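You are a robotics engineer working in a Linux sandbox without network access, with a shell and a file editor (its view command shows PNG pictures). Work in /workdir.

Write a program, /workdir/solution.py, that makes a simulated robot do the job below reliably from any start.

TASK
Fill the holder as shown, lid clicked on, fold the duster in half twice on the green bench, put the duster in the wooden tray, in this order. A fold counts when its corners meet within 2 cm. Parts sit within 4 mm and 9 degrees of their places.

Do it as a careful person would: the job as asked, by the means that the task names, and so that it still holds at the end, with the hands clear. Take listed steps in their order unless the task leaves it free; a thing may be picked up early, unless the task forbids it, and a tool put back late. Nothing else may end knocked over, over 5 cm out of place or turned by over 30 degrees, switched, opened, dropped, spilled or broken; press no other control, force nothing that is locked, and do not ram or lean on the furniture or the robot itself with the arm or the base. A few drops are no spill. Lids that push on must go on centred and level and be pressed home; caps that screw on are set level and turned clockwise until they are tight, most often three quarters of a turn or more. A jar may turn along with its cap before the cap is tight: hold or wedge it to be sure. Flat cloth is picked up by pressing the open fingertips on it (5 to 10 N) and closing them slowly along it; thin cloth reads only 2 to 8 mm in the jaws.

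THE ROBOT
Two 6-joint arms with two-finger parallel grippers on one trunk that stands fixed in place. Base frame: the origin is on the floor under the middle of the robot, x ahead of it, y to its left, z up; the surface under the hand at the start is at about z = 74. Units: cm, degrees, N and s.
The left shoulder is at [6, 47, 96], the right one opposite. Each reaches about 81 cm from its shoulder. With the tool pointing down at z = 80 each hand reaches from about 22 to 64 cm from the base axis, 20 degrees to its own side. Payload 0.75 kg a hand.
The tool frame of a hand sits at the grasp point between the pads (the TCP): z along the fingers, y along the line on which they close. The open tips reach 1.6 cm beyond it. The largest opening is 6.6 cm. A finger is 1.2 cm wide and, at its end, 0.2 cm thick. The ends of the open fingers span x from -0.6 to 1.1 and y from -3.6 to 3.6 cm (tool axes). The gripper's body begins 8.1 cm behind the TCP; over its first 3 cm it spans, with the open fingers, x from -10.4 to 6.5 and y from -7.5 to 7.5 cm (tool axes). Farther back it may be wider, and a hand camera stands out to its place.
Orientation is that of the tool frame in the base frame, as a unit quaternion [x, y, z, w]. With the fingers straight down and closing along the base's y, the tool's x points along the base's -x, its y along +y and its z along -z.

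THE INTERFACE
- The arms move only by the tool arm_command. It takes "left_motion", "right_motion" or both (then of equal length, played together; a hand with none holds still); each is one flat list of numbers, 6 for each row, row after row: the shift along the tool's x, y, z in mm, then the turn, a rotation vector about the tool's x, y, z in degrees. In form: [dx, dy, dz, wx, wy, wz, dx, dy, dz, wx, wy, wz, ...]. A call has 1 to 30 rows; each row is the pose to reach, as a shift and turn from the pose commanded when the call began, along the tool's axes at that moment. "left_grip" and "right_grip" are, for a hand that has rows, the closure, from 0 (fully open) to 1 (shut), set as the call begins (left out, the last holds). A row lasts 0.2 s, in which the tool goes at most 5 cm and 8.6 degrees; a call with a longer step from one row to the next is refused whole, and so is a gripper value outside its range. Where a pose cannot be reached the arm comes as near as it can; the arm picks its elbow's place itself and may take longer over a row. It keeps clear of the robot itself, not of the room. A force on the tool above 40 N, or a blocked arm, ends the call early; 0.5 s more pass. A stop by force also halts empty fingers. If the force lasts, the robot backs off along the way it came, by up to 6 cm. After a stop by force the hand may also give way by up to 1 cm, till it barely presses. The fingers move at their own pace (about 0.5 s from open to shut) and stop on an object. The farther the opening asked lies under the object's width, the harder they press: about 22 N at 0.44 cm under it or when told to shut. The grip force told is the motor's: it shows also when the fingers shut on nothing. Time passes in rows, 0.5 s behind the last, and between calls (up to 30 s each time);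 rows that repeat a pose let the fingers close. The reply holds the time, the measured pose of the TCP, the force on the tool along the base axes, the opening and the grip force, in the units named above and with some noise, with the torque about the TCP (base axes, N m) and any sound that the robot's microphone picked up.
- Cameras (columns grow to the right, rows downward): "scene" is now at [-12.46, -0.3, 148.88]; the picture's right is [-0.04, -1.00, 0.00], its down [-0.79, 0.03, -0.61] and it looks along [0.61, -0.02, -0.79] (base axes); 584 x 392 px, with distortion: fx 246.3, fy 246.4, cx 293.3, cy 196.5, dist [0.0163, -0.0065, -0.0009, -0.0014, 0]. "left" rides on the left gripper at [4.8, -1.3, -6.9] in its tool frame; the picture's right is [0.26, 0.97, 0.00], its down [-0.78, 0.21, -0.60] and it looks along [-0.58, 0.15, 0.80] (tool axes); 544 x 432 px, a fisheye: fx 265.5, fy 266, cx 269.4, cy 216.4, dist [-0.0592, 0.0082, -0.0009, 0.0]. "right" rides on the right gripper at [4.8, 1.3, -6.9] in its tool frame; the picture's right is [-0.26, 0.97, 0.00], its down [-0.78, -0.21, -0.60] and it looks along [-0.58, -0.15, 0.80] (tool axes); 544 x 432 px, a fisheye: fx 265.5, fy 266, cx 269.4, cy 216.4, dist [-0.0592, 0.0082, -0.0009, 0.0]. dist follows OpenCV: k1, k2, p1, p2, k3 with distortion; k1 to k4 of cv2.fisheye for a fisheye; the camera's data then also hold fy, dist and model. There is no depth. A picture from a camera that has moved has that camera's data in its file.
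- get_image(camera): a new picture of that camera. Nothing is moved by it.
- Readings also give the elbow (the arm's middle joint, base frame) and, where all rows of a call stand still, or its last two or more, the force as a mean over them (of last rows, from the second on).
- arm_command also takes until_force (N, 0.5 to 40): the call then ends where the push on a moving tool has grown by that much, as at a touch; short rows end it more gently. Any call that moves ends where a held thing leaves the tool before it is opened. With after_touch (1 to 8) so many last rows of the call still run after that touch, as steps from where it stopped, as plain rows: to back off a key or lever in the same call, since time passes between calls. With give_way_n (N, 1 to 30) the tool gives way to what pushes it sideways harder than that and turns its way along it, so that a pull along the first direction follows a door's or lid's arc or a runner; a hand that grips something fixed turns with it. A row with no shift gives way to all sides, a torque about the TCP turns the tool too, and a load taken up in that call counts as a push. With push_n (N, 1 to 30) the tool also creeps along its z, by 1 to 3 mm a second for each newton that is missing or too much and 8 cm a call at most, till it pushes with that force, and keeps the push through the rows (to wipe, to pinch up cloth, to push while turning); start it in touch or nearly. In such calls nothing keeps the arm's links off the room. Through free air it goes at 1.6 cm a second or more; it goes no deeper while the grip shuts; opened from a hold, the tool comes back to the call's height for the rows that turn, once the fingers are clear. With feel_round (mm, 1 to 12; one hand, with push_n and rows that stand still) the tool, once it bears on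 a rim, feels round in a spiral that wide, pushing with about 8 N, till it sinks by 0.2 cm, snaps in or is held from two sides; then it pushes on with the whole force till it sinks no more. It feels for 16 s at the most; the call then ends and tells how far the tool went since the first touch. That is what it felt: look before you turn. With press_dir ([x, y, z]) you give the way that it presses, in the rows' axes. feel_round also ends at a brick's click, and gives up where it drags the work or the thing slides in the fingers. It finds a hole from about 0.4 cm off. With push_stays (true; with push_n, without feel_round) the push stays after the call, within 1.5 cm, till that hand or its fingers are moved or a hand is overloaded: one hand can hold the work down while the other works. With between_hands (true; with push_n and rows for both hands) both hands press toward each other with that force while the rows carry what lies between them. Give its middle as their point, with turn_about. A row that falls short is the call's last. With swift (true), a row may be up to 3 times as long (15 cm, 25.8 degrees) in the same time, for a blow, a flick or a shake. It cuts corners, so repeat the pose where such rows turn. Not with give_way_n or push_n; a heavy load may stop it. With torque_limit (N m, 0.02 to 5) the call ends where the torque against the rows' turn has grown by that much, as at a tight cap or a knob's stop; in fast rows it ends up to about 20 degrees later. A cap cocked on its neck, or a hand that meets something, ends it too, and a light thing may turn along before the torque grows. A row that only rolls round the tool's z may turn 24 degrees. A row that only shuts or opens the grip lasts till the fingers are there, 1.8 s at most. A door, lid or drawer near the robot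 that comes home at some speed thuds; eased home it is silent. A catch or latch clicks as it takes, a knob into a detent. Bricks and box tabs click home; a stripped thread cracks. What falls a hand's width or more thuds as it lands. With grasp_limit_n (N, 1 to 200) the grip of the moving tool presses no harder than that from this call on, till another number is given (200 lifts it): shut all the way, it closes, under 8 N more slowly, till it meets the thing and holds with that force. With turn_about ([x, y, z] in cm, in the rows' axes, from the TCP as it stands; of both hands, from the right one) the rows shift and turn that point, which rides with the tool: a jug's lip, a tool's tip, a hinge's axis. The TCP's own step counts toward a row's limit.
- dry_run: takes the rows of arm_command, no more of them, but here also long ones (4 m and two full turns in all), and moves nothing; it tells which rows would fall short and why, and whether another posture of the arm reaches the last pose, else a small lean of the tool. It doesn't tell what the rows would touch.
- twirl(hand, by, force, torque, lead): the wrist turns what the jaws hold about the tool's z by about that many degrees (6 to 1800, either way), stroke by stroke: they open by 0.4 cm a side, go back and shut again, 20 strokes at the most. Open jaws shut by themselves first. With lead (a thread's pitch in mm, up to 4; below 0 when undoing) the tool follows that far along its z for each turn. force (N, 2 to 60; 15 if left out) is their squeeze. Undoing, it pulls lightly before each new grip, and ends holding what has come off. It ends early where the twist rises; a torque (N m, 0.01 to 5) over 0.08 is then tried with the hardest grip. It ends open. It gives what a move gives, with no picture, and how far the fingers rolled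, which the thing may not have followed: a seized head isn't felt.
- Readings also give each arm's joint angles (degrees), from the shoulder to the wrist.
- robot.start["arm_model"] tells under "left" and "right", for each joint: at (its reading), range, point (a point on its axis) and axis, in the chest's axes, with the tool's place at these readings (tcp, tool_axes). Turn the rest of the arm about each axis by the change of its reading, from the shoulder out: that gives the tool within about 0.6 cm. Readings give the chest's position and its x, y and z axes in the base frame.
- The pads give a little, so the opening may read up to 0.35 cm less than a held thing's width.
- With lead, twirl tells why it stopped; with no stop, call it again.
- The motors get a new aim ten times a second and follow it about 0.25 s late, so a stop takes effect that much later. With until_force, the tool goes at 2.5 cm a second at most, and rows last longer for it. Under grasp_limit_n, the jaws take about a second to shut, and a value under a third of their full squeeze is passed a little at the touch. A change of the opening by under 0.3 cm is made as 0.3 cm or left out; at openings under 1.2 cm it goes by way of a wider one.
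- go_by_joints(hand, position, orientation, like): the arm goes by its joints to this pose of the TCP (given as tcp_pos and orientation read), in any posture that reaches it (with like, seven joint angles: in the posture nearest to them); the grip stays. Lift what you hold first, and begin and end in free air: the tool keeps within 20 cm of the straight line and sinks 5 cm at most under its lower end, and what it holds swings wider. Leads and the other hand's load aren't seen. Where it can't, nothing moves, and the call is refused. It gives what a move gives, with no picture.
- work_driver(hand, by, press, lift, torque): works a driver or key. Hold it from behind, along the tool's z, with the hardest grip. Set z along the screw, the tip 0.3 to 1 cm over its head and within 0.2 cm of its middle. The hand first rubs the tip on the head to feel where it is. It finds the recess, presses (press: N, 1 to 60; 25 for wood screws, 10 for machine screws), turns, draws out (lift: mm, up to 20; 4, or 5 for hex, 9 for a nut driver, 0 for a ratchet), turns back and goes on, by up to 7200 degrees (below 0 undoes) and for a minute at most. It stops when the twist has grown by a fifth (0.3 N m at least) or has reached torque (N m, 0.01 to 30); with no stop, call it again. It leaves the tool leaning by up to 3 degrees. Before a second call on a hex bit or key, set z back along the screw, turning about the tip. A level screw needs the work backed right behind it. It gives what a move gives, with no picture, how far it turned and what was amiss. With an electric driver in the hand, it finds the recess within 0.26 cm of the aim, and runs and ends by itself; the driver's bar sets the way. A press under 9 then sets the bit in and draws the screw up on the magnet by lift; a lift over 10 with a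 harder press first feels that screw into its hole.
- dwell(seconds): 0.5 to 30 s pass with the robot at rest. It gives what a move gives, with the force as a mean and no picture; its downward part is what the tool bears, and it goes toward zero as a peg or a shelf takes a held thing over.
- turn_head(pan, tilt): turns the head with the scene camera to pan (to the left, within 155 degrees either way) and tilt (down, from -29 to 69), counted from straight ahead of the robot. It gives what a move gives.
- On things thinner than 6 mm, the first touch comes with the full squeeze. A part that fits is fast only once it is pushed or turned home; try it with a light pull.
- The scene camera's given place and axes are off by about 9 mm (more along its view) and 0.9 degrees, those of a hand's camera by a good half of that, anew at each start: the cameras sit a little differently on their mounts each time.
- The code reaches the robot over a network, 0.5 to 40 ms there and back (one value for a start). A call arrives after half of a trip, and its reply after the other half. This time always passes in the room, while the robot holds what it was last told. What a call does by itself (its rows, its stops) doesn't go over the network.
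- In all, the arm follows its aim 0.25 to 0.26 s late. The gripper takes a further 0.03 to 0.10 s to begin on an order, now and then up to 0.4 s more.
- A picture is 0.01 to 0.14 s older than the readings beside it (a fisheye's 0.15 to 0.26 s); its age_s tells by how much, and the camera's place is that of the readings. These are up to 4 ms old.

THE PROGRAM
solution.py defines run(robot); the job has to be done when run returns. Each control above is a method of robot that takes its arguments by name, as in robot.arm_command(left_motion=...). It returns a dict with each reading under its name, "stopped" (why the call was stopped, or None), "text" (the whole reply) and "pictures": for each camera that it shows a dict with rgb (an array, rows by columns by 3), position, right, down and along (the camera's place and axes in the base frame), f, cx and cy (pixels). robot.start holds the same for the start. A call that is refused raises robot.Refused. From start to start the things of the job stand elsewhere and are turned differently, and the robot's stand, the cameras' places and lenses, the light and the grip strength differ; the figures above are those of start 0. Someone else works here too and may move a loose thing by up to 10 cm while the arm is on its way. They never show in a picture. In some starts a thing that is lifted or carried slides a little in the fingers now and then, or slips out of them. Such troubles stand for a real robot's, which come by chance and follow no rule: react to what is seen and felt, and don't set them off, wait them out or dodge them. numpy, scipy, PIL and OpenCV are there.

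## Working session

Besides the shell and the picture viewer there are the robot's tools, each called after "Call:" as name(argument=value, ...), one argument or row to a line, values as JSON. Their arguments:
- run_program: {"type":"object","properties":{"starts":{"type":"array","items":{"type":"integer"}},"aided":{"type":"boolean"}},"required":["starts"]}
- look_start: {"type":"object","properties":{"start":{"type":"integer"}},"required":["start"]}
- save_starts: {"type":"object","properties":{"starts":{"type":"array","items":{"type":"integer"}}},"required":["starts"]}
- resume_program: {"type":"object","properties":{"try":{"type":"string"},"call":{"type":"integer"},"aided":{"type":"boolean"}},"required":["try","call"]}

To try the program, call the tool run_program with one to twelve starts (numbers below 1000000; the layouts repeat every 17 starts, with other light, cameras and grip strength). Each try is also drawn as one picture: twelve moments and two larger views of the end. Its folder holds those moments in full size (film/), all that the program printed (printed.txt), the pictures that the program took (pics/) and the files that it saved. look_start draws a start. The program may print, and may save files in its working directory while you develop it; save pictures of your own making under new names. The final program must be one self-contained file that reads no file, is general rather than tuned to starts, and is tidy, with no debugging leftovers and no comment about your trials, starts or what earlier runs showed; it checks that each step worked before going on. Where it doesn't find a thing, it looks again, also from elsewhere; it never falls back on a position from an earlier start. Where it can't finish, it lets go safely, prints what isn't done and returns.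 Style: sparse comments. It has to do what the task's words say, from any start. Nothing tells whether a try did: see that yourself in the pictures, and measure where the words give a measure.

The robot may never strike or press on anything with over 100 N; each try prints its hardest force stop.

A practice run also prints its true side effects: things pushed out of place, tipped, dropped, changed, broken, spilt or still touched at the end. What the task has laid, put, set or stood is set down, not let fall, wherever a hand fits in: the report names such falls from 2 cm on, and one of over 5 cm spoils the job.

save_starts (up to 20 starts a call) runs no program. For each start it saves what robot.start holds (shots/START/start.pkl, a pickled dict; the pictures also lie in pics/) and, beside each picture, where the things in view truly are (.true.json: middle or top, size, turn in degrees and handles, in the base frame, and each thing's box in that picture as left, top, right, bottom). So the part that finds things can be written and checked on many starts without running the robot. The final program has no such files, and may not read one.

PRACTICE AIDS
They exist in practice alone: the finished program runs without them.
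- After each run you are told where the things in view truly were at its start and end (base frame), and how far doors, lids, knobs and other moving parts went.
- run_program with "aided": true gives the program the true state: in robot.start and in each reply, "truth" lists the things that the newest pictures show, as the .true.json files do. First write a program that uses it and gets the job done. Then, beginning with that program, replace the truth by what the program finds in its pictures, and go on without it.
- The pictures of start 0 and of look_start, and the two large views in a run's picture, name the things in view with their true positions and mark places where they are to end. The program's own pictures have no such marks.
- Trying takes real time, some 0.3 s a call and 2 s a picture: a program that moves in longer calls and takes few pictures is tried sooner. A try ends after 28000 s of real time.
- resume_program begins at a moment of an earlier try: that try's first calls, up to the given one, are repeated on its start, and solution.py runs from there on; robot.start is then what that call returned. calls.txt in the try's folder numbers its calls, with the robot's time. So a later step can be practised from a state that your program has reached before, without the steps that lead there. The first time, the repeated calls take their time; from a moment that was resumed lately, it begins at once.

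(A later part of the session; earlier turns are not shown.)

```bash
cd /workdir && cat src/vision.py
```

```text
# ---------------------------------------------------------------- pictures

# Ranges of log(red/green), log(green/blue) and log(green), each counted from the bench's own colour.
COLOURS = {
    "green": ((-0.2, 0.07), (-0.12, 0.12), (-0.8, 0.5)),
    "yellow": ((0.12, 0.5), (0.27, 3.0), (-0.3, 2.0)),
    "red": ((0.4, 3.0), (-0.25, 0.08), (-2.0, 0.6)),
    "walnut": ((0.22, 0.5), (-0.08, 0.1), (-0.65, 0.2)),
    "umber": ((0.2, 0.6), (-0.1, 0.22), (-3.0, -0.6)),
    "amber": ((0.45, 1.0), (0.22, 1.5), (-1.3, 0.2)),
    "cream": ((0.11, 0.32), (-0.03, 0.26), (-0.4, 2.0)),
    "straw": ((0.18, 0.4), (0.2, 0.48), (-0.6, 2.0)),
    "beech": ((0.3, 0.56), (0.1, 0.32), (-1.1, 0.7)),
    "black": ((0.0, 0.26), (-0.22, 0.12), (-3.0, -0.85)),
    "grey": ((0.04, 0.2), (-0.26, -0.08), (-1.3, 0.3)),
    "paper": ((0.06, 0.32), (-0.3, -0.03), (0.25, 2.0)),
}

# The finger on the +y side with the jaws shut: corners of its sections, from the tip to the carriage.
FINGER = [((-0.19, 0.78), (0.0, 0.23), TIP), ((-1.45, 1.5), (0.33, 1.85), -1.8), ((-2.15, 1.9), (0.52, 2.55), -3.75),
          ((-2.5, 2.75), (0.6, 2.7), -4.7), ((-2.6, 2.9), (0.6, 2.7), -5.3), ((-2.1, 2.2), (0.6, 2.7), -6.6)]
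FINGER_LINES = [((-0.19, -0.01, TIP), (-1.8, 0.43, -2.8), (0, 1, 0)),
                ((0.77, 0.23, TIP), (1.68, 2.11, -2.8), (-0.5, -1, 0)),
                ((-0.15, -0.01, TIP), (0.8, -0.01, TIP), (0, 0, -1))]


def sample(image, pixels, how=cv2.INTER_LINEAR):
    flat = np.asarray(pixels, np.float32).reshape(-1, 2)
    grid = np.zeros((len(flat) // 512 + 1, 512, 2), np.float32)
    grid.reshape(-1, 2)[:len(flat)] = flat
    values = cv2.remap(image, grid, None, how).reshape(-1, *image.shape[2:])
    return values[:len(flat)].reshape(pixels.shape[:-1] + image.shape[2:])


class View:
    """One picture, with its lens, its colours and the pixels that the hand leaves free."""

    def __init__(self, picture, arm=None):
        self.lens = picture
        self.told = self.pose = camera_pose(picture)
        self.arm = arm
        rgb = np.ascontiguousarray(picture["rgb"], np.uint8)
        lab = cv2.cvtColor(rgb.astype(np.float32) / 255, cv2.COLOR_RGB2LAB)
        self.lab = cv2.GaussianBlur(lab * np.float32([1.5, 1.5, 1.5]), (0, 0), 0.6)
        logs = np.log(cv2.GaussianBlur(rgb.astype(np.float32), (0, 0), 0.7) + 12)
        self.tones = np.dstack([logs[..., 0] - logs[..., 1], logs[..., 1] - logs[..., 2], logs[..., 1]])
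        self.maps = {}
        self.lit = np.ones(rgb.shape[:2], np.uint8)
        if arm:
            self.width, self.q = arm.width, arm.q
            rows, columns = np.indices(self.lit.shape)
            radius = np.hypot(columns - picture["cx"], rows - picture["cy"])
            rim = np.percentile(radius[rgb.max(2) > 45], 99.5)
            self.lit = (radius < rim).astype(np.uint8)
        self.free = self.lit
        self.refresh()
        self.tones -= self.bench_tone()

    def refresh(self):
        if not self.arm:
            return
        self.tool = self.arm.forward(self.q + self.arm.offsets)
        self.pose = self.tool @ self.arm.eye
        hidden = np.zeros_like(self.lit)
        for side in (-1, 1):
            rings = [np.array([[x, side * (y + self.width / 2), z] for x in xs for y in ys]) for xs, ys, z in FINGER]
            for a, b in zip(rings, rings[1:]):
                for s in np.arange(4) / 4:
                    piece = np.r_[a + s * (b - a), a + (s + 0.25) * (b - a)]
                    cv2.fillConvexPoly(hidden, cv2.convexHull(self.project(self.tool(piece)).astype(np.int32)), 1)
        self.free = self.lit & (1 - cv2.dilate(hidden, np.ones((7, 7), np.uint8)))

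    def bench_tone(self):
        spots = np.mgrid[25:95:0.7, -65:65:0.7, BENCH:BENCH + 1].reshape(3, -1).T
        pixels = self.project(spots)
        tones = sample(self.tones, pixels[self.sees(pixels)])
        if len(tones) < 50:
            tones = self.tones[self.free > 0]
        unlike = tones[:, 0] + np.maximum(0, np.abs(tones[:, 1] - 0.17) - 0.15) + np.maximum(0, 4.2 - tones[:, 2])
        tone = np.median(tones[unlike <= np.percentile(unlike, 12)], 0)
        for _ in range(4):
            near = (np.abs(tones - tone) < (0.07, 0.07, 0.5)).all(1)
            tone = np.median(tones[near], 0) if near.any() else tone
        return tone

    def project(self, points):
        x, y, z = np.moveaxis((points - self.pose.p) @ self.pose.R, -1, 0)
        k = self.lens["dist"]
        if self.lens["model"] == "fisheye":
            radius = np.hypot(x, y) + 1e-9
            angle = np.minimum(np.arctan2(radius, z), 1.8)
            a2 = angle * angle
            gain = angle * (1 + a2 * (k[0] + a2 * (k[1] + a2 * (k[2] + a2 * k[3])))) / radius
            x, y = x * gain, y * gain
        else:
            z = np.maximum(z, 0.5 * np.hypot(x, y))
            x, y = x / z, y / z
            r2 = x * x + y * y
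            gain = 1 + r2 * (k[0] + r2 * k[1])
            x, y = (x * gain + 2 * k[2] * x * y + k[3] * (r2 + 2 * x * x),
                    y * gain + 2 * k[3] * x * y + k[2] * (r2 + 2 * y * y))
        return np.stack([x * self.lens["f"] + self.lens["cx"], y * self.lens["fy"] + self.lens["cy"]], -1)

    def on_plane(self, points, z):
        """Where the lines of sight through the points meet the level z."""
        rays = points - self.pose.p
        return self.pose.p + rays * (z - self.pose.p[2]) / rays[..., 2:]

    def sees(self, pixels):
        return sample(self.free, pixels, cv2.INTER_NEAREST) > 0

    def likeness(self, colours):
        """How well each pixel fits one of the colours named, from 0 to 1."""
        if colours not in self.maps:
            fits = []
            for name in colours.split():
                low, high = np.float32(COLOURS[name]).T
                beyond = np.maximum(0, np.maximum(low - self.tones, self.tones - high)) / np.float32([0.045, 0.05, 0.15])
                fits.append(np.exp(-(beyond ** 2).sum(2)))
            self.maps[colours] = np.max(fits, 0)
        return self.maps[colours]


# ---------------------------------------------------------------- shapes

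class Body:
    """A rigid thing. Its surface is given as points, its edges as points with the face beside them."""

    symmetry = halo = last_seen = None
    channels = (1.0, 1.0, 1.0)

    def __init__(self, name):
        self.name = name
        self.pose = None
        self.skin_rows, self.edge_rows, self.colours = [], [], []

    def colour_index(self, colours):
        if colours not in self.colours:
            self.colours.append(colours)
        return self.colours.index(colours)

    def add_skin(self, points, normals, colours):
        index = np.full(len(points), self.colour_index(colours))
        self.skin_rows.append(np.c_[points, np.broadcast_to(normals, points.shape), index])

    def add_edge(self, points, tangents, inward, normals, colours):
        vectors = [np.broadcast_to(v, points.shape) for v in (tangents, inward, normals)]
        self.edge_rows.append(np.column_stack([points, *vectors, np.full(len(points), self.colour_index(colours))]))

    def add_border(self, corners, normal, colours, spacing, sign=1):
        """Straight edges round a face, or with sign -1 round a hole in it."""
        corners = np.array(corners, float)
        for a, b in zip(corners, np.roll(corners, -1, 0)):
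            n = max(2, int(np.linalg.norm(b - a) / spacing))
            inward = unit(np.cross(normal, b - a))
            inward *= sign * np.sign(inward @ (corners.mean(0) - a))
            self.add_edge(a + np.outer((np.arange(n) + 1) / (n + 1), b - a), unit(b - a), inward, normal, colours)

    def add_block(self, half_x, half_y, height, top, sides, spacing):
        foot = np.array([[half_x, half_y, 0], [-half_x, half_y, 0], [-half_x, -half_y, 0], [half_x, -half_y, 0]])
        self.add_border(foot + height * UP, UP, top, spacing)
        for a, b in zip(foot, np.roll(foot, -1, 0)) if sides else ():
            self.add_border([a, b, b + height * UP, a + height * UP], unit(a + b), sides, spacing)

    def finish(self):
        self.skin, self.edges = np.vstack(self.skin_rows), np.vstack(self.edge_rows)

    def contour(self, eye):
        """The edges seen from eye, in the body's own frame."""
        facing = (unit(eye - self.edges[:, :3]) * self.edges[:, 9:12]).sum(1)
        return self.edges[facing > 0.12]

    def surround(self, R, rays):
        """Points just outside the outline, where the bench is expected to show."""
        if self.halo is not None:
            return self.halo @ R.T
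        axis = R[:, 2]
        across = unit(np.cross(axis, rays))[:, None]
        ahead = unit(np.cross(rays, across[:, 0]))[:, None]
        levels = np.linspace(0, self.height, 5)[:, None] * axis
        wide = 1.2 * self.radius + 0.5
        long = wide * np.abs(rays @ axis)[:, None, None] + 0.5
        return np.concatenate([levels + wide * across, levels - wide * across,
                               levels[-1] + long * ahead, levels[0] - long * ahead], 1)

    def depth_outside(self, points):
        """Roughly how far points in the body's own frame lie outside it."""
        across = np.abs(points[..., :2]) - self.half
        along = np.abs(points[..., 2] - self.height / 2) - self.height / 2
        beyond = np.concatenate([across, along[..., None]], -1)
        return np.linalg.norm(np.maximum(beyond, 0), axis=-1) + np.minimum(beyond.max(-1), 0)

    def solid(self):
        """Points all through the body."""
        r = self.radius
        points = np.mgrid[-r:r:7j, -r:r:7j, 0:self.height:9j].reshape(3, -1).T
        return points[self.depth_outside(points) < 0.25]

    def hides(self, points, eye):
        rays = points[:, None] + unit(eye - points)[:, None] * (0.2 + 16 * np.linspace(0, 1, 36)[:, None] ** 1.6)
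        return (self.depth_outside(self.pose.inverse()(rays)) < -0.04).any(1)


def ring(n):
    angles = (np.arange(n) + 0.5) * 2 * np.pi / n
    out = np.c_[np.cos(angles), np.sin(angles), np.zeros(n)]
    return out, np.cross(UP, out)


class Turned(Body):
    """A round thing, from its profile: rows of radius, height and the colours up to the next row."""

    def __init__(self, name, profile):
        super().__init__(name)
        self.radii, self.levels = np.array([row[:2] for row in profile], float).T
        self.radius, self.height = self.radii.max(), self.levels.max()
        self.bands = []
        for i, (r0, z0, colours) in enumerate(profile[:-1]):
            if not colours:
                continue
            r1, z1 = profile[i + 1][:2]
            length = np.hypot(r1 - r0, z1 - z0)
            dr, dz = (r1 - r0) / length, (z1 - z0) / length
            self.bands.append((r0, z0, dr, dz, length, self.colour_index(colours)))
            for r, z, sign, neighbour in ((r0, z0, 1, profile[i - 1]), (r1, z1, -1, profile[i + 1])):
                if r > 0 and neighbour[2] != colours:
                    out, along = ring(int(12 + 14 * r))
                    self.add_edge(r * out + z * UP, along, sign * (dr * out + dz * UP), dz * out - dr * UP, colours)
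            n = int(np.ceil(length / 1.0))
            for s in (np.arange(n) + 0.5) * length / n:
                out = ring(int(4 + 4 * (r0 + s * dr)))[0]
                self.add_skin((r0 + s * dr) * out + (z0 + s * dz) * UP, dz * out - dr * UP, colours)
        self.finish()

    def contour(self, eye):
        rows = [super().contour(eye)]
        for r0, z0, dr, dz, length, index in self.bands:
            cosine = (r0 + dr * (eye[2] - z0) / (dz + 1e-9)) / np.hypot(*eye[:2])
            if abs(cosine) > 0.92 or length < 0.6:
                continue
            s = np.arange(0.2, length - 0.1, 0.3)[:, None]
            for angle in np.arctan2(eye[1], eye[0]) + np.array([-1, 1]) * np.arccos(cosine):
                out = np.array([np.cos(angle), np.sin(angle), 0])
                normal, along = dz * out - dr * UP, dr * out + dz * UP
                rest = np.tile(np.r_[along, -normal, normal, index], (len(s), 1))
                rows.append(np.c_[r0 * out + z0 * UP + s * along, rest])
        return np.vstack(rows)

    def depth_outside(self, points):
        z = points[..., 2]
        across = np.hypot(points[..., 0], points[..., 1]) - np.interp(z, self.levels[:-1], self.radii[:-1])
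        along = np.abs(z - self.height / 2) - self.height / 2
        return np.hypot(np.maximum(across, 0), np.maximum(along, 0)) + np.minimum(np.maximum(across, along), 0)


class Eased(Body):
    """A square block with rounded edges, given by their centre lines; only its outline is sharp enough to fit."""

    symmetry = 90

    def add_rounds(self, points, tangent, faces, colours):
        for yaw in range(0, 360, 90):
            R = turn([0, 0, yaw])
            self.add_edge(np.array(points) @ R.T, R @ tangent, R @ faces[0], R @ faces[1], colours)

    def contour(self, eye):
        rows = self.edges
        ray = unit(eye - rows[:, :3])
        outline = (ray * rows[:, 6:9]).sum(1) * (ray * rows[:, 9:12]).sum(1) < 0
        rows, out = rows[outline], unit(np.cross(rows[:, 3:6], ray))[outline]
        out *= np.sign((out * (rows[:, 6:9] + rows[:, 9:12])).sum(1))[:, None]
        points = rows[:, :3] - self.depth_outside(rows[:, :3])[:, None] * out
        return np.c_[points, rows[:, 3:6], -out, out, rows[:, 12]]


class Stick(Eased):
    half, radius, height = (0.8, 0.8), 0.8, 6.2

    def __init__(self, name, colours):
        super().__init__(name)
        self.add_rounds([[0.62, 0.62, z] for z in np.arange(0.4, 5.9, 0.25)], UP, (AHEAD, LEFT), colours)
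        for z, face in ((0.18, -UP), (6.02, UP)):
            self.add_rounds([[0.62, y, z] for y in np.linspace(-0.5, 0.5, 7)], LEFT, (AHEAD, face), colours)
        side = np.array([[0.8, y, z] for y in (-0.35, 0.35) for z in np.arange(0.6, 6, 1.0)])
        for yaw in range(0, 360, 90):
            self.add_skin(side @ turn([0, 0, yaw]).T, turn([0, 0, yaw]) @ AHEAD, colours)
        self.add_skin(0.45 * ring(4)[0] + self.height * UP, UP, colours)
        self.finish()


class Holder(Body):
    """The block's +y end has the tin's socket; its +x side is the far one in the leaflet."""

    symmetry, half, height = 360, (4.0, 11.5), 2.38
    sockets = {"tin": (0, 7.6, 2.7), "bottle": (0, 0.8, 1.9), "brush": (0, -4.6, 1.5),
               "pale stick": (-2.1, -9.4, 0.9), "dark stick": (2.1, -9.4, 0.9)}

    def __init__(self):
        super().__init__("holder")
        self.add_block(*self.half, self.height, "walnut", None, 0.4)
        top = np.mgrid[-3.3:3.4:1.1, -10.8:10.9:1.2, self.height:self.height + 1].reshape(3, -1).T
        for name, (x, y, r) in self.sockets.items():
            centre = np.array([x, y, self.height])
            if "stick" in name:
                self.add_border(centre + r * 2 ** 0.5 * ring(4)[0], UP, "walnut", 0.25, -1)
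            else:
                out, along = ring(int(12 + 14 * r))
                self.add_edge(centre + r * out, along, out, UP, "walnut")
            self.add_skin(centre + 0.5 * r * ring(10)[0], UP, "umber walnut" if r > 2 else "umber")
            top = top[np.linalg.norm(top - centre, axis=1) > r + 0.4]
        self.add_skin(top, UP, "walnut")
        self.finish()
        self.halo = halo(4.9, 12.4, self.height)


class Tray(Eased):
    half, height, floor = (12.5, 12.5), 3.0, 0.5
    channels = (0.0, 1.3, 0.0)

    def __init__(self):
        super().__init__("tray")
        for x, z, face in ((12.22, 2.7, UP), (11.93, 0.54, -UP)):
            self.add_rounds([[x, y, z] for y in np.linspace(-10.5, 10.5, 31)], LEFT, (AHEAD, face), "beech walnut umber")
        self.add_skin(np.mgrid[-11.5:11.6:2.3, -11.5:11.6:2.3, 2.5:3].reshape(3, -1).T, UP, "beech umber walnut")
        self.finish()
        self.halo = halo(14.0, 14.0, 1.5)


class Leaflet(Body):
    """An A3 card that leans back; its frame lies in the middle of its foot."""

    slope, height = np.array([0.451, 0.0, 0.892]), 26.6

    def __init__(self):
        super().__init__("leaflet")
        normal, side = np.array([-0.892, 0.0, 0.451]), np.array([0.0, 1.0, 0.0])
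        corners = [21 * side, -21 * side, 29.7 * self.slope - 21 * side, 29.7 * self.slope + 21 * side]
        self.add_border(corners, normal, "paper", 1.0)
        self.add_skin(np.array([s * self.slope + y * side for s in (1, 2, 9, 16, 28) for y in range(-20, 21, 2)]), normal, "paper")
        self.finish()
        self.halo = np.array([[-1.5, y, 0] for y in range(-20, 21, 2)] + [[x, y, 0] for x in range(0, 12) for y in (-23, 23)])

    def depth_outside(self, points):
        x, y, z = np.moveaxis(points, -1, 0)
        return np.max([0.451 * z - 0.892 * x, np.abs(y) - 21, z - self.height], 0)


def halo(half_x, half_y, z):
    """Points just outside a block, where the bench is expected to show."""
    xs, ys = np.arange(-half_x, half_x, 1.0), np.arange(-half_y, half_y, 1.0)
    return np.array([[s * x, s * half_y, z] for x in xs for s in (-1, 1)] + [[s * half_x, s * y, z] for y in ys for s in (-1, 1)])


class Fingers(Body):
    """The outline of both fingers, in the tool frame."""

    def __init__(self, width):
        super().__init__("fingers")
        for side in (-1, 1):
            for a, b, inward in FINGER_LINES:
                a, b = (np.array([x, side * (y + width / 2), z]) for x, y, z in (a, b))
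                n = int(5 * np.linalg.norm(b - a))
                points = a + np.outer((np.arange(n) + 1) / (n + 1), b - a)
                self.add_edge(points, unit(b - a), np.multiply(inward, (1, side, 1)), UP, "black grey")
        self.edges = np.vstack(self.edge_rows)

    def contour(self, eye):
        return self.edges


def make_parts():
    return [
        Turned("tin", [(2.6, 0, None), (2.6, 1.27, "red beech"), (2.6, 2.9, None), (2.6, 4.05, None),
                       (2.35, 4.2, "yellow"), (0, 4.2, None)]),
        Turned("lid", [(2.85, -0.05, "red"), (2.85, 1.04, None), (2.75, 1.2, "red walnut"), (0, 1.2, None)]),
        Turned("bottle", [(1.8, 0.15, "umber black amber"), (1.8, 1.95, "cream"), (1.8, 5.22, "amber"),
                          (1.8, 6.0, "amber"), (0.85, 7.5, None), (1.02, 7.8, "black"), (1.02, 9.35, None),
                          (1.0, 9.4, "grey black"), (0, 9.4, None)]),
        Turned("brush", [(1.38, 0.2, "beech umber"), (1.4, 2.35, "beech umber"), (0.84, 5.05, "beech umber"),
                         (1.11, 6.58, None), (1.11, 8.22, "cream straw"), (1.39, 11.2, "cream"), (0, 11.2, None)]),
        Stick("dark stick", "umber walnut"),
        Stick("pale stick", "straw cream"),
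    ]


# ---------------------------------------------------------------- finding and fitting

def appearance(body, R, places, views, others=()):
    """For each place: how well the body shows there, turned by R (1 at best), and how much of it is in view."""
    points, normals, index = body.skin[:, :3] @ R.T, body.skin[:, 3:6] @ R.T, body.skin[:, 6]
    gains, weights = np.zeros(len(places)), np.zeros(len(places))
    for view in views:
        free = view.free & (1 - covered(view, others))
        ray = unit(view.pose.p - places - points.mean(0))
        facing = np.maximum(ray @ normals.T - 0.1, 0)
        pixels = view.project(places[:, None] + points)
        weight = facing * sample(free, pixels, cv2.INTER_NEAREST) / (facing.sum(1)[:, None] + 1e-6)
        fit = np.zeros(weight.shape)
        for i, colours in enumerate(body.colours):
            fit[:, index == i] = sample(view.likeness(colours), pixels[:, index == i])
        share = weight.sum(1)
        pixels = view.project(places[:, None] + body.surround(R, ray))
        around = sample(free, pixels, cv2.INTER_NEAREST)
        clutter = (around * (1 - sample(view.likeness("green"), pixels))).sum(1)
        gains += (weight * (2 * fit - 1)).sum(1) - 0.7 * share * (clutter + 0.5) / (around.sum(1) + 1)
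        weights += share
    return gains / (weights + 0.15 * len(views) ** 0.5), weights


def covered(view, bodies):
    mask = np.zeros_like(view.free)
    for body in bodies:
        points = body.pose(np.r_[body.skin[:, :3], body.edges[:, :3]])
        cv2.fillConvexPoly(mask, cv2.convexHull(view.project(points).astype(np.int32)), 1)
    return mask


def search(body, views, xs, ys, turns, z=BENCH, others=()):
    """The best score and pose of the body on a grid of places, for any of the rotations given."""
    places = np.array([[x, y, z] for x in xs for y in ys])
    best = (-np.inf, None)
    for R in turns:
        scores = appearance(body, R, places, views, others)[0]
        if scores.max() > best[0]:
            best = (scores.max(), Pose(places[scores.argmax()], R))
    return best


def spun(body, pose, yaw):
    """The pose turned about the upright through the body's middle."""
    middle = body.height / 2 * UP
    R = turn([0, 0, yaw]) @ pose.R
    return Pose(pose(middle) - R @ middle, R)


def search_near(body, views, pose, reach, step, yaws=(0,), others=()):
    offsets = np.arange(-reach, reach + step / 2, step)
    found = [search(body, views, p.p[0] + offsets, p.p[1] + offsets, [p.R], p.p[2], others)
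             for p in (spun(body, pose, yaw) for yaw in yaws)]
    return max(found, key=lambda pair: pair[0])


def best_fit(fits):
    return max(fits, key=lambda fit: fit.merit)


def match_edges(body, pose, view, reach, others):
    """Pairs the body's visible edge points with the picture's edges within reach pixels."""
    rows = body.contour(pose.inverse()(view.pose.p))
    points = pose(rows[:, :3])
    pixels = view.project(points)
    own = isinstance(body, Fingers)
    keep = sample(view.lit if own else view.free, pixels, cv2.INTER_NEAREST) > 0
    for other in others:
        keep[keep] = ~other.hides(points[keep], view.pose.p)
    if isinstance(body, Turned):
        before, body.pose = body.pose, pose
        keep[keep] = ~body.hides(points[keep], view.pose.p)
        body.pose = before
    rows, points, pixels = rows[keep], points[keep], pixels[keep]
    along = unit(view.project(points + 0.01 * rows[:, 3:6] @ pose.R.T) - pixels)
    across = np.c_[-along[:, 1], along[:, 0]]
    across *= np.sign((across * (view.project(points + 0.01 * rows[:, 6:9] @ pose.R.T) - pixels)).sum(1))[:, None]
    steps = np.arange(-reach - 1.0, reach + 1.1, 0.5)
    track = pixels[:, None] + across[:, None] * steps[:, None]
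    profile = sum(sample(view.lab, track + k * along[:, None]) for k in (-1.2, 0, 1.2)) / 3
    slope = np.linalg.norm((profile[:, 2:] - profile[:, :-2]) * body.channels, axis=2)
    steps, track = steps[1:-1], track[:, 1:-1]
    fit = np.zeros(slope.shape)
    for i, colours in enumerate(body.colours):
        mine = rows[:, 12] == i
        fit[mine] = sample(view.likeness(colours), track[mine] + 2 * across[mine, None])
    peak = np.zeros(slope.shape, bool)
    peak[:, 1:-1] = (slope[:, 1:-1] >= slope[:, :-2]) & (slope[:, 1:-1] > slope[:, 2:])
    peak &= sample(view.lit if own else view.free, track, cv2.INTER_NEAREST) > 0
    merit = peak * (slope > 3) * np.sqrt(slope) * (0.25 + fit) * np.exp(-0.5 * (steps / reach) ** 2)
    n, i = np.arange(len(rows)), np.clip(merit.argmax(1), 1, len(steps) - 2)
    a, b, c = slope[n, i - 1], slope[n, i], slope[n, i + 1]
    found = merit[n, i] > 0
    offset = steps[i] + 0.25 * (a - c) / np.minimum(a - 2 * b + c, -1e-6)
    weight = np.minimum(b / 10, 1) * (0.3 + 0.7 * fit[n, i])
    return rows[found, :3], (pixels + across * offset[:, None])[found], across[found], weight[found], len(rows)


class Fit:
    """A body's pose fitted to the edges in views; spread is how far it may stray (cm and degrees)."""

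    def __init__(self, body, views, guess, spread, reaches=(6, 4, 2.5, 2), others=(), pivot=(0, 0, 0), start=None):
        stiffness = np.diag(1 / np.square(spread))
        pose = start or guess
        nearest = min(np.linalg.norm(pose(body.edges[:, :3].mean(0)) - view.pose.p) for view in views)
        zoom = 1.0 if isinstance(body, Fingers) else np.clip(14 / nearest, 1.0, 1.6)
        for reach in zoom * np.array(reaches):
            matches = [match_edges(body, pose, view, reach, others) for view in views]
            for _ in range(4):
                J, misses, weights = self.equations(pose, pivot, views, matches)
                scale = max(0.5, reach / 4)
                weights = weights / (1 + (misses / scale) ** 2) / (2.5 * scale) ** 2
                self.information = J.T @ (J * weights[:, None])
                strayed = np.r_[pose(pivot) - guess(pivot), turn_of(pose.R @ guess.R.T)]
                x = -np.linalg.solve(self.information + stiffness, J.T @ (weights * misses) + stiffness @ strayed)
                R = turn(x[3:]) @ pose.R
                pose = Pose(pose(pivot) + x[:3] - R @ pivot, R)
        self.pose = pose
        self.expected = sum(match[4] for match in matches)
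        self.support = (np.abs(misses) < zoom).sum() / max(self.expected, 25)
        self.merit = (1 / (1 + (2 * misses / zoom) ** 2)).sum() / max(self.expected, 25)
        self.doubt = np.sqrt(np.diag(np.linalg.inv(self.information + stiffness)))

    @staticmethod
    def equations(pose, pivot, views, matches):
        blocks = []
        for view, (local, pixels, across, weight, _) in zip(views, matches):
            points = pose(local)
            now = view.project(points)
            slope = np.column_stack([((view.project(points + 1e-3 * e) - now) * across).sum(1) / 1e-3 for e in np.eye(3)])
            spin = np.radians(np.cross(points - pose(pivot), slope))
            blocks.append(np.c_[slope, spin, ((now - pixels) * across).sum(1), weight])
        table = np.vstack(blocks)
        return table[:, :6], table[:, 6], table[:, 7]
```

```bash
cd /workdir && cat src/survey.py src/cell.py
```

```text
# ---------------------------------------------------------------- calibration

def find_eye(view):
    """Sets where the hand camera really sits, from the outline of the open fingers."""
    arm, fingers = view.arm, Fingers(view.width)
    tool = view.pose @ arm.mount.inverse()
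    fits = [Fit(fingers, [view], tool.shifted(tool.R @ (x, y, z)), [0.6] * 3 + [0.3] * 3, (25, 15, 8, 4, 2, 2), pivot=arm.mount.p)
            for x in (-0.6, 0.6) for y in (-0.3, 0.3) for z in (-0.9, 0, 0.9)]
    best = max(fits, key=lambda fit: fit.support)
    best = Fit(fingers, [view], tool, [0.5] * 3 + [0.3] * 3, (2, 2), pivot=arm.mount.p, start=best.pose)
    if best.support > 0.6:
        arm.eye = best.pose.inverse() @ view.pose
    view.refresh()
    return best.support > 0.6


class Sighting:
    """A landmark's pose as one view shows it, with the weight that this deserves."""

    def __init__(self, view, body, fit):
        self.view, self.body = view, body
        self.axes = view.pose.R
        self.camera = fit.pose.inverse() @ view.pose
        self.seen = fit.pose
        play = np.square([0.12] * 3 + [0.15] * 3 if view.arm else [0.03] * 6)
        self.whiten = np.linalg.cholesky(np.linalg.inv(np.linalg.inv(fit.information + 1e-3 * np.eye(6)) + np.diag(play))).T

    def misfit(self, camera, landmark):
        shown, told = self.seen @ self.camera, self.seen @ landmark.inverse() @ camera
        return self.whiten @ np.r_[told.p - shown.p, turn_of(told.R @ shown.R.T)]


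class Survey:
    """Finds the joint offsets and camera errors that make all sightings of the landmarks agree."""

    def __init__(self, arms):
        self.arms = arms
        self.sightings = []
        self.eyes = {arm: arm.eye for arm in arms}
        self.x = np.zeros(12 * len(arms) + 6)
        self.spread = np.r_[np.tile([3, 1.5, 1.5, 4, 2, 4] + [0.1] * 3 + [0.2] * 3, len(arms)), [1.0] * 3 + [0.8] * 3]

    def head_pose(self, view, x=None):
        x = self.x if x is None else x
        return view.told @ Pose().nudged(x[-6:])

    def sight(self, view, body, others=(), rough=False):
        """Adds a sighting of a landmark; with rough, the view may be off by several degrees."""
        guesses = [body.pose]
        if rough:
            found = search_near(body, [view], body.pose, 6, 1.0, range(-12, 13, 4), others)[1]
            guesses = [search_near(body, [view], found, 1, 0.33, (-2, 0, 2), others)[1]]
        spread = [1.5] * 3 + [4.0] * 3 if view.arm else [1.0] * 6
        fits = [Fit(body, [view], guess, spread, reaches, others, guess.inverse()(view.pose.p))
                for guess in guesses for reaches in ((12, 8, 6, 4, 2.5, 2), (5, 4, 3, 2.5, 2))]
        fit = max(fits, key=lambda fit: fit.support)
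        if fit.support < 0.55 or fit.expected < 60:
            return None
        self.sightings.append(Sighting(view, body, fit))
        return fit

    def solve(self):
        bodies = list({sighting.body.name: sighting.body for sighting in self.sightings}.values())
        count = len(self.x)

        def unpack(x):
            hands = {arm: (x[12 * i:12 * i + 6], self.eyes[arm].nudged(x[12 * i + 6:12 * i + 12]))
                     for i, arm in enumerate(self.arms)}
            return hands, {body: standing(*row) for body, row in zip(bodies, x[count:].reshape(-1, 3))}

        def misfits(x):
            hands, places = unpack(x)
            rows = [x[:count] / self.spread]
            for sighting in self.sightings:
                view = sighting.view
                if view.arm:
                    offsets, eye = hands[view.arm]
                    camera = view.arm.forward(view.q + offsets) @ eye
                else:
                    camera = self.head_pose(view, x[:count])
                rows.append(sighting.misfit(camera, places[sighting.body]))
            return np.concatenate(rows)

        x = np.r_[self.x, np.ravel([[*body.pose.p[:2], heading(body.pose.R[:, 0])] for body in bodies])]
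        for scale in (30, 8, 3, 3):
            now = misfits(x)
            J = np.array([(misfits(x + 1e-3 * e) - now) / 1e-3 for e in np.eye(len(x))]).T
            step = np.zeros(len(x))
            for _ in range(6):
                self.sizes = np.linalg.norm((now + J @ step)[count:].reshape(-1, 6), axis=1)
                weights = np.r_[np.ones(count), np.repeat(1 / (1 + (self.sizes / scale) ** 2), 6)]
                step = -np.linalg.solve(J.T @ (J * weights[:, None]), J.T @ (weights * now))
            x = x + step
        self.x = x[:count]
        hands, places = unpack(x)
        for arm in self.arms:
            arm.offsets, arm.eye = hands[arm]
        for body in bodies:
            body.pose = places[body]


# ---------------------------------------------------------------- the bench and what stands on it

HEADROOM = 89.5


def lattice(xs, ys, zs, spacing=1.1):
    axes = [np.linspace(low, high, 1 + int(np.ceil((high - low) / spacing))) for low, high in (xs, ys)]
    return np.array(np.meshgrid(*axes, zs)).reshape(3, -1).T


def hand_points(width):
    """Points over the gripper, its camera and the wrist, in the tool frame."""
    levels = [row[2] for row in FINGER][::-1]
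    xs, ys = (np.array([row[i] for row in FINGER])[::-1] for i in (0, 1))
    finger = np.array([[x, y + width / 2, z] for z in np.arange(TIP, -6.6, -0.68)
                       for x in np.linspace(*(np.interp(z, levels, column) for column in xs.T), 4)
                       for y in (np.interp(z, levels, column) for column in ys.T)])
    rail, lens = lattice((-1.8, 1.9), (-7.7, 7.7), [-7.1, -9.9]), lattice((4, 6.5), (-3, 3), [-6.6])
    bracket, box = lattice((-3.6, -2.5), (-2.6, 2.6), [-8.1]), lattice((-10.8, -5), (-2.7, 2.7), [-9.3])
    return np.vstack([finger, finger * (1, -1, 1), rail, lens, bracket, box, lattice((-11.5, 4), (-3, 3), [-12, -18], 3)])


def lying(part, spot, yaw):
    """The part on its side over spot, its top toward yaw."""
    R = turn([0, 0, yaw]) @ turn([0, 90, 0])
    return Pose(spot + part.radius * UP - part.height / 2 * R[:, 2], R)


def is_lying(pose):
    return pose.R[2, 2] < 0.7


class Cell:
    """What the robot knows of the bench, and the moves that keep clear of it."""

    def __init__(self, robot):
        self.robot = robot
        self.rig = Rig(robot)
        self.holder, self.tray, self.leaflet = Holder(), Tray(), Leaflet()
        self.parts = make_parts()
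        self.seated = []
        self.survey = None

    def bodies(self, *without):
        return [body for body in (self.holder, self.tray, self.leaflet, *self.parts)
                if body.pose is not None and body not in without]

    def look(self, arm=None):
        camera = arm.side if arm else "scene"
        view = View(self.robot.get_image(camera=camera)["pictures"][camera], arm)
        if self.survey and not arm:
            view.pose = self.survey.head_pose(view)
        return view

    def clearance(self, poses, points, *without):
        spots = np.concatenate([pose(points) for pose in poses])
        gaps = [body.depth_outside(body.pose.inverse()(spots)).min() for body in self.bodies(*without)]
        trunk = np.maximum(spots[:, 0] - 21, spots[:, 2] - 84).min()
        return min([trunk] + gaps)

    def leg(self, arm, q, goal, points, load, floor):
        """A joint path from q up, across and down, at the lowest height over floor that clears everything."""
        start = arm.forward(q + arm.offsets)
        for height in np.arange(max(floor, min(start.p[2], goal.p[2])), 108, 1.0):
            up, over = (pose.at_height(max(height, pose.p[2])) for pose in (start, goal))
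            first, last = arm.posture(up, q) if height > start.p[2] else q, arm.posture(over)
            if first is None or last is None:
                continue
            poses = [arm.forward(first + (last - first) * s + arm.offsets) for s in np.linspace(0, 1, 33)]
            far, spin = 32 * np.max([a.gap(b) for a, b in zip(poses, poses[1:])], 0)
            n = int(np.ceil(max(far / 3.5, spin / 6.5, np.abs(last - first).max() / 6, 1)))
            low = min(pose(points)[:, 2].min() for pose in poses)
            if low > max(BENCH + 1.2, floor - 3.5) and self.clearance(poses, points, load) > 1.3:
                rise = arm.joint_path(line(start, up), q) if height > start.p[2] + 0.3 else []
                fall = arm.joint_path(line(over, goal), last) if height > goal.p[2] + 0.3 else []
                return rise + [first + (last - first) * i / n for i in range(n + 1)] + fall

    def route(self, arm, goal, load, floor):
        """The direct way to goal, else one by a place nearer to the shoulder, where the arm can rise higher."""
        points = hand_points(arm.width)
        if load:
            points = np.r_[points, load.held(load.solid())]
        path = self.leg(arm, arm.q, goal, points, load, floor)
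        for end, yaw in [(end, yaw) for yaw in (0, 35, -35, 70, -70) for end in (goal, arm.pose)]:
            if path:
                return path
            via = end.shifted(11 * turn([0, 0, yaw]) @ unit((arm.shoulder - end.p) * (1, 1, 0)))
            if arm.posture(via) is not None and self.clearance(line(via.at_height(100), via, 1.5), points, load) > 1.3:
                first = self.leg(arm, arm.q, via, points, load, floor)
                second = first and self.leg(arm, first[-1], goal, points, load, floor)
                path = second and first + second
        raise Trouble(f"the {arm.side} hand has no clear way to {goal.p.round(1)}")

    def travel(self, arm, goal, load=None, floor=HEADROOM, **options):
        return self.rig.play({arm: self.route(arm, goal, load, floor)}, **options)

    def vantage(self, arm, spot, yaw=0.0, lean=0.0):
        """Moves to the nearest free pose to the one given, and takes a picture there."""
        back = unit((arm.shoulder - spot) * (1, 1, 0))
        for retreat in (0, 2, -2, 4, -4, 6, -6, 9, -9, 12, 16, 20):
            pose = Pose(spot + retreat * back, downward(yaw, lean))
            if arm.posture(pose) is not None and self.clearance([pose], hand_points(OPEN)) > 2.5:
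                self.travel(arm, pose)
                break
        return self.look(arm)

    def park(self, *arms):
        for arm in arms:
            self.travel(arm, Pose([30, 1.1 * arm.shoulder[1], 102], downward()))

    # ------------------------------------------------------------ first looks

    def find_fixture(self, body, view, xs, ys, yaws):
        others = self.bodies(body)
        score, pose = search(body, [view], xs, ys, [turn([0, 0, yaw]) for yaw in yaws], others=others)
        pose = search_near(body, [view], pose, 1.5, 0.5, range(-6, 7, 2), others)[1]
        fits = [Fit(body, [view], pose, [2, 2, 1.5, 1, 1, 5], reaches) for reaches in ((8, 6, 4, 3, 2, 1.5), (4, 3, 2, 1.5))]
        fit = max(fits, key=lambda fit: fit.support)
        print(body.name, round(score, 2), round(fit.support, 2), fit.pose.p)
        if score > 0.1 and fit.support > 0.5:
            body.pose = standing(*view.on_plane(fit.pose.p, BENCH)[:2], heading(fit.pose.R[:, 0]))

    def take_stock(self):
        rig = self.rig
        unsure = [arm for arm in rig.arms if not find_eye(View(self.robot.start["pictures"][arm.side], arm))]
        self.park(*rig.arms)
        for arm in unsure:
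            find_eye(self.look(arm))
        self.survey = Survey(rig.arms)
        for pan, tilt in ((0, 48), (15, 42), (-15, 55)):
            rig.call("turn_head", pan=pan, tilt=tilt)
            view = self.look()
            if self.holder.pose is None:
                self.find_fixture(self.holder, view, np.arange(30, 76), np.arange(-5, 66), range(-40, 41, 10))
            if self.tray.pose is None:
                self.find_fixture(self.tray, view, np.arange(28, 76, 1.5), np.arange(-72, 10, 1.5), range(-45, 45, 9))
            if self.leaflet.pose is None:
                self.find_fixture(self.leaflet, view, np.arange(45, 105, 1.5), np.arange(-10, 70, 2), range(-36, 37, 6))
            for landmark in self.bodies(self.leaflet):
                self.survey.sight(view, landmark)
            if self.holder.pose and self.tray.pose:
                return view
        raise Trouble("the holder or the tray is not to be seen")

    def calibrate(self, arm, landmark, stations):
        """Looks at a landmark from stations round it (x, y, z, yaw, lean) to learn the arm's errors."""
        views, seen = [], 0
        for x, y, z, yaw, lean in stations:
            views.append(self.vantage(arm, landmark.pose.p + (x, y, z), yaw, lean))
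            fit = self.survey.sight(views[-1], landmark, rough=seen < 3)
            if fit:
                seen += 1
                self.survey.solve()
        print(arm.side, seen, arm.offsets, self.survey.sizes)
        if seen < 3:
            raise Trouble(f"the {arm.side} hand's camera can't make out the {landmark.name}")
        for view in views:
            view.refresh()
        return views

    # ------------------------------------------------------------ loose parts

    def refine(self, part, views, guess, settled=True):
        """How well the views bear out the part near guess, and its pose there (None if they don't)."""
        others = self.bodies(part, self.leaflet)
        fallen = is_lying(guess)
        spread = [0.5, 0.5, 0.2, 0.4, 0.4, 4 if fallen or part.symmetry else 0.01]
        if fallen and not settled:
            spread[2:5] = 0.6, 6, 6
        yaws = (-8, -4, 0, 4, 8) if fallen and not settled else (0,)
        score, pose = search_near(part, views, guess, 0.6, 0.15, yaws, [o for o in others if o in self.parts])
        yaws = range(-45, 45, 15) if part.symmetry and not (fallen or settled) else (0,)
        starts = [guess] + [spun(part, pose, yaw) for yaw in yaws]
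        fit = best_fit(Fit(part, views, start, spread, (5, 3, 2, 2), others, part.height / 2 * UP) for start in starts)
        print("  refine", part.name, score, fit.support, fit.expected, fit.pose.p, fit.pose.R[:, 2] if fallen else heading(fit.pose.R[:, 0]))
        return score + fit.support, fit.pose if score > 0 and fit.support > 0.4 and score + fit.support > 0.8 else None

    def locate(self, part, views):
        """Looks for the part on the bench and on the holder, standing or else lying."""
        part.pose, holder = None, self.holder
        x, y, _ = holder.pose.p
        spots = lattice((max(20, x - 40), x + 20), (y - 38, y + 34), [BENCH], 0.7)
        spots[holder.depth_outside(holder.pose.inverse()(spots + UP)) < 0, 2] += holder.height
        others = self.bodies(holder, self.leaflet)
        for other in others:
            spots = spots[other.depth_outside(other.pose.inverse()(spots + 0.6 * UP)) > 0.6 * part.radius]
        scores = appearance(part, np.eye(3), spots, views)[0]
        found = [self.refine(part, views, Pose(spots[scores.argmax()]), False)]
        if found[0][0] < 1.25 and part.height > part.radius:
            green = np.mean([sample(view.likeness("green"), view.project(spots + part.radius * UP)) for view in views], 0)
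            guesses = []
            for pose in (lying(part, 0, yaw) for yaw in range(0, 360, 12)):
                feet = spots[green < 0.6] + pose.p
                scores = appearance(part, pose.R, feet, views, others)[0]
                guesses.append((-scores.max(), Pose(feet[scores.argmax()], pose.R)))
            found += [self.refine(part, views, guess, False) for _, guess in sorted(guesses, key=lambda pair: pair[0])[:3]]
        pose = max(found, key=lambda pair: pair[0])[1]
        if pose and part.symmetry and is_lying(pose) and part.last_seen is not None:
            # A stick's ends look alike; its foot is the one nearer to where it stood.
            pose = min(pose, spun(part, pose, 180), key=lambda p: np.linalg.norm(p.p - part.last_seen))
        if pose:
            part.pose, part.last_seen = pose, pose.p

    def missing(self, parts, view):
        """Those of the parts that ought to show in the view, but don't."""
        gone = []
        for part in parts:
            others = [other for other in self.bodies(part) if other in self.parts]
            share = appearance(part, part.pose.R, part.pose.p[None], [view], others)[1][0]
            score = search_near(part, [view], part.pose, 0.6, 0.3, others=others)[0]
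            print("    review", part.name, share, score) if share > 0.3 and score < 0.3 else None
            if share > 0.4 and score < 0.0:
                gone.append(part)
        return gone
```

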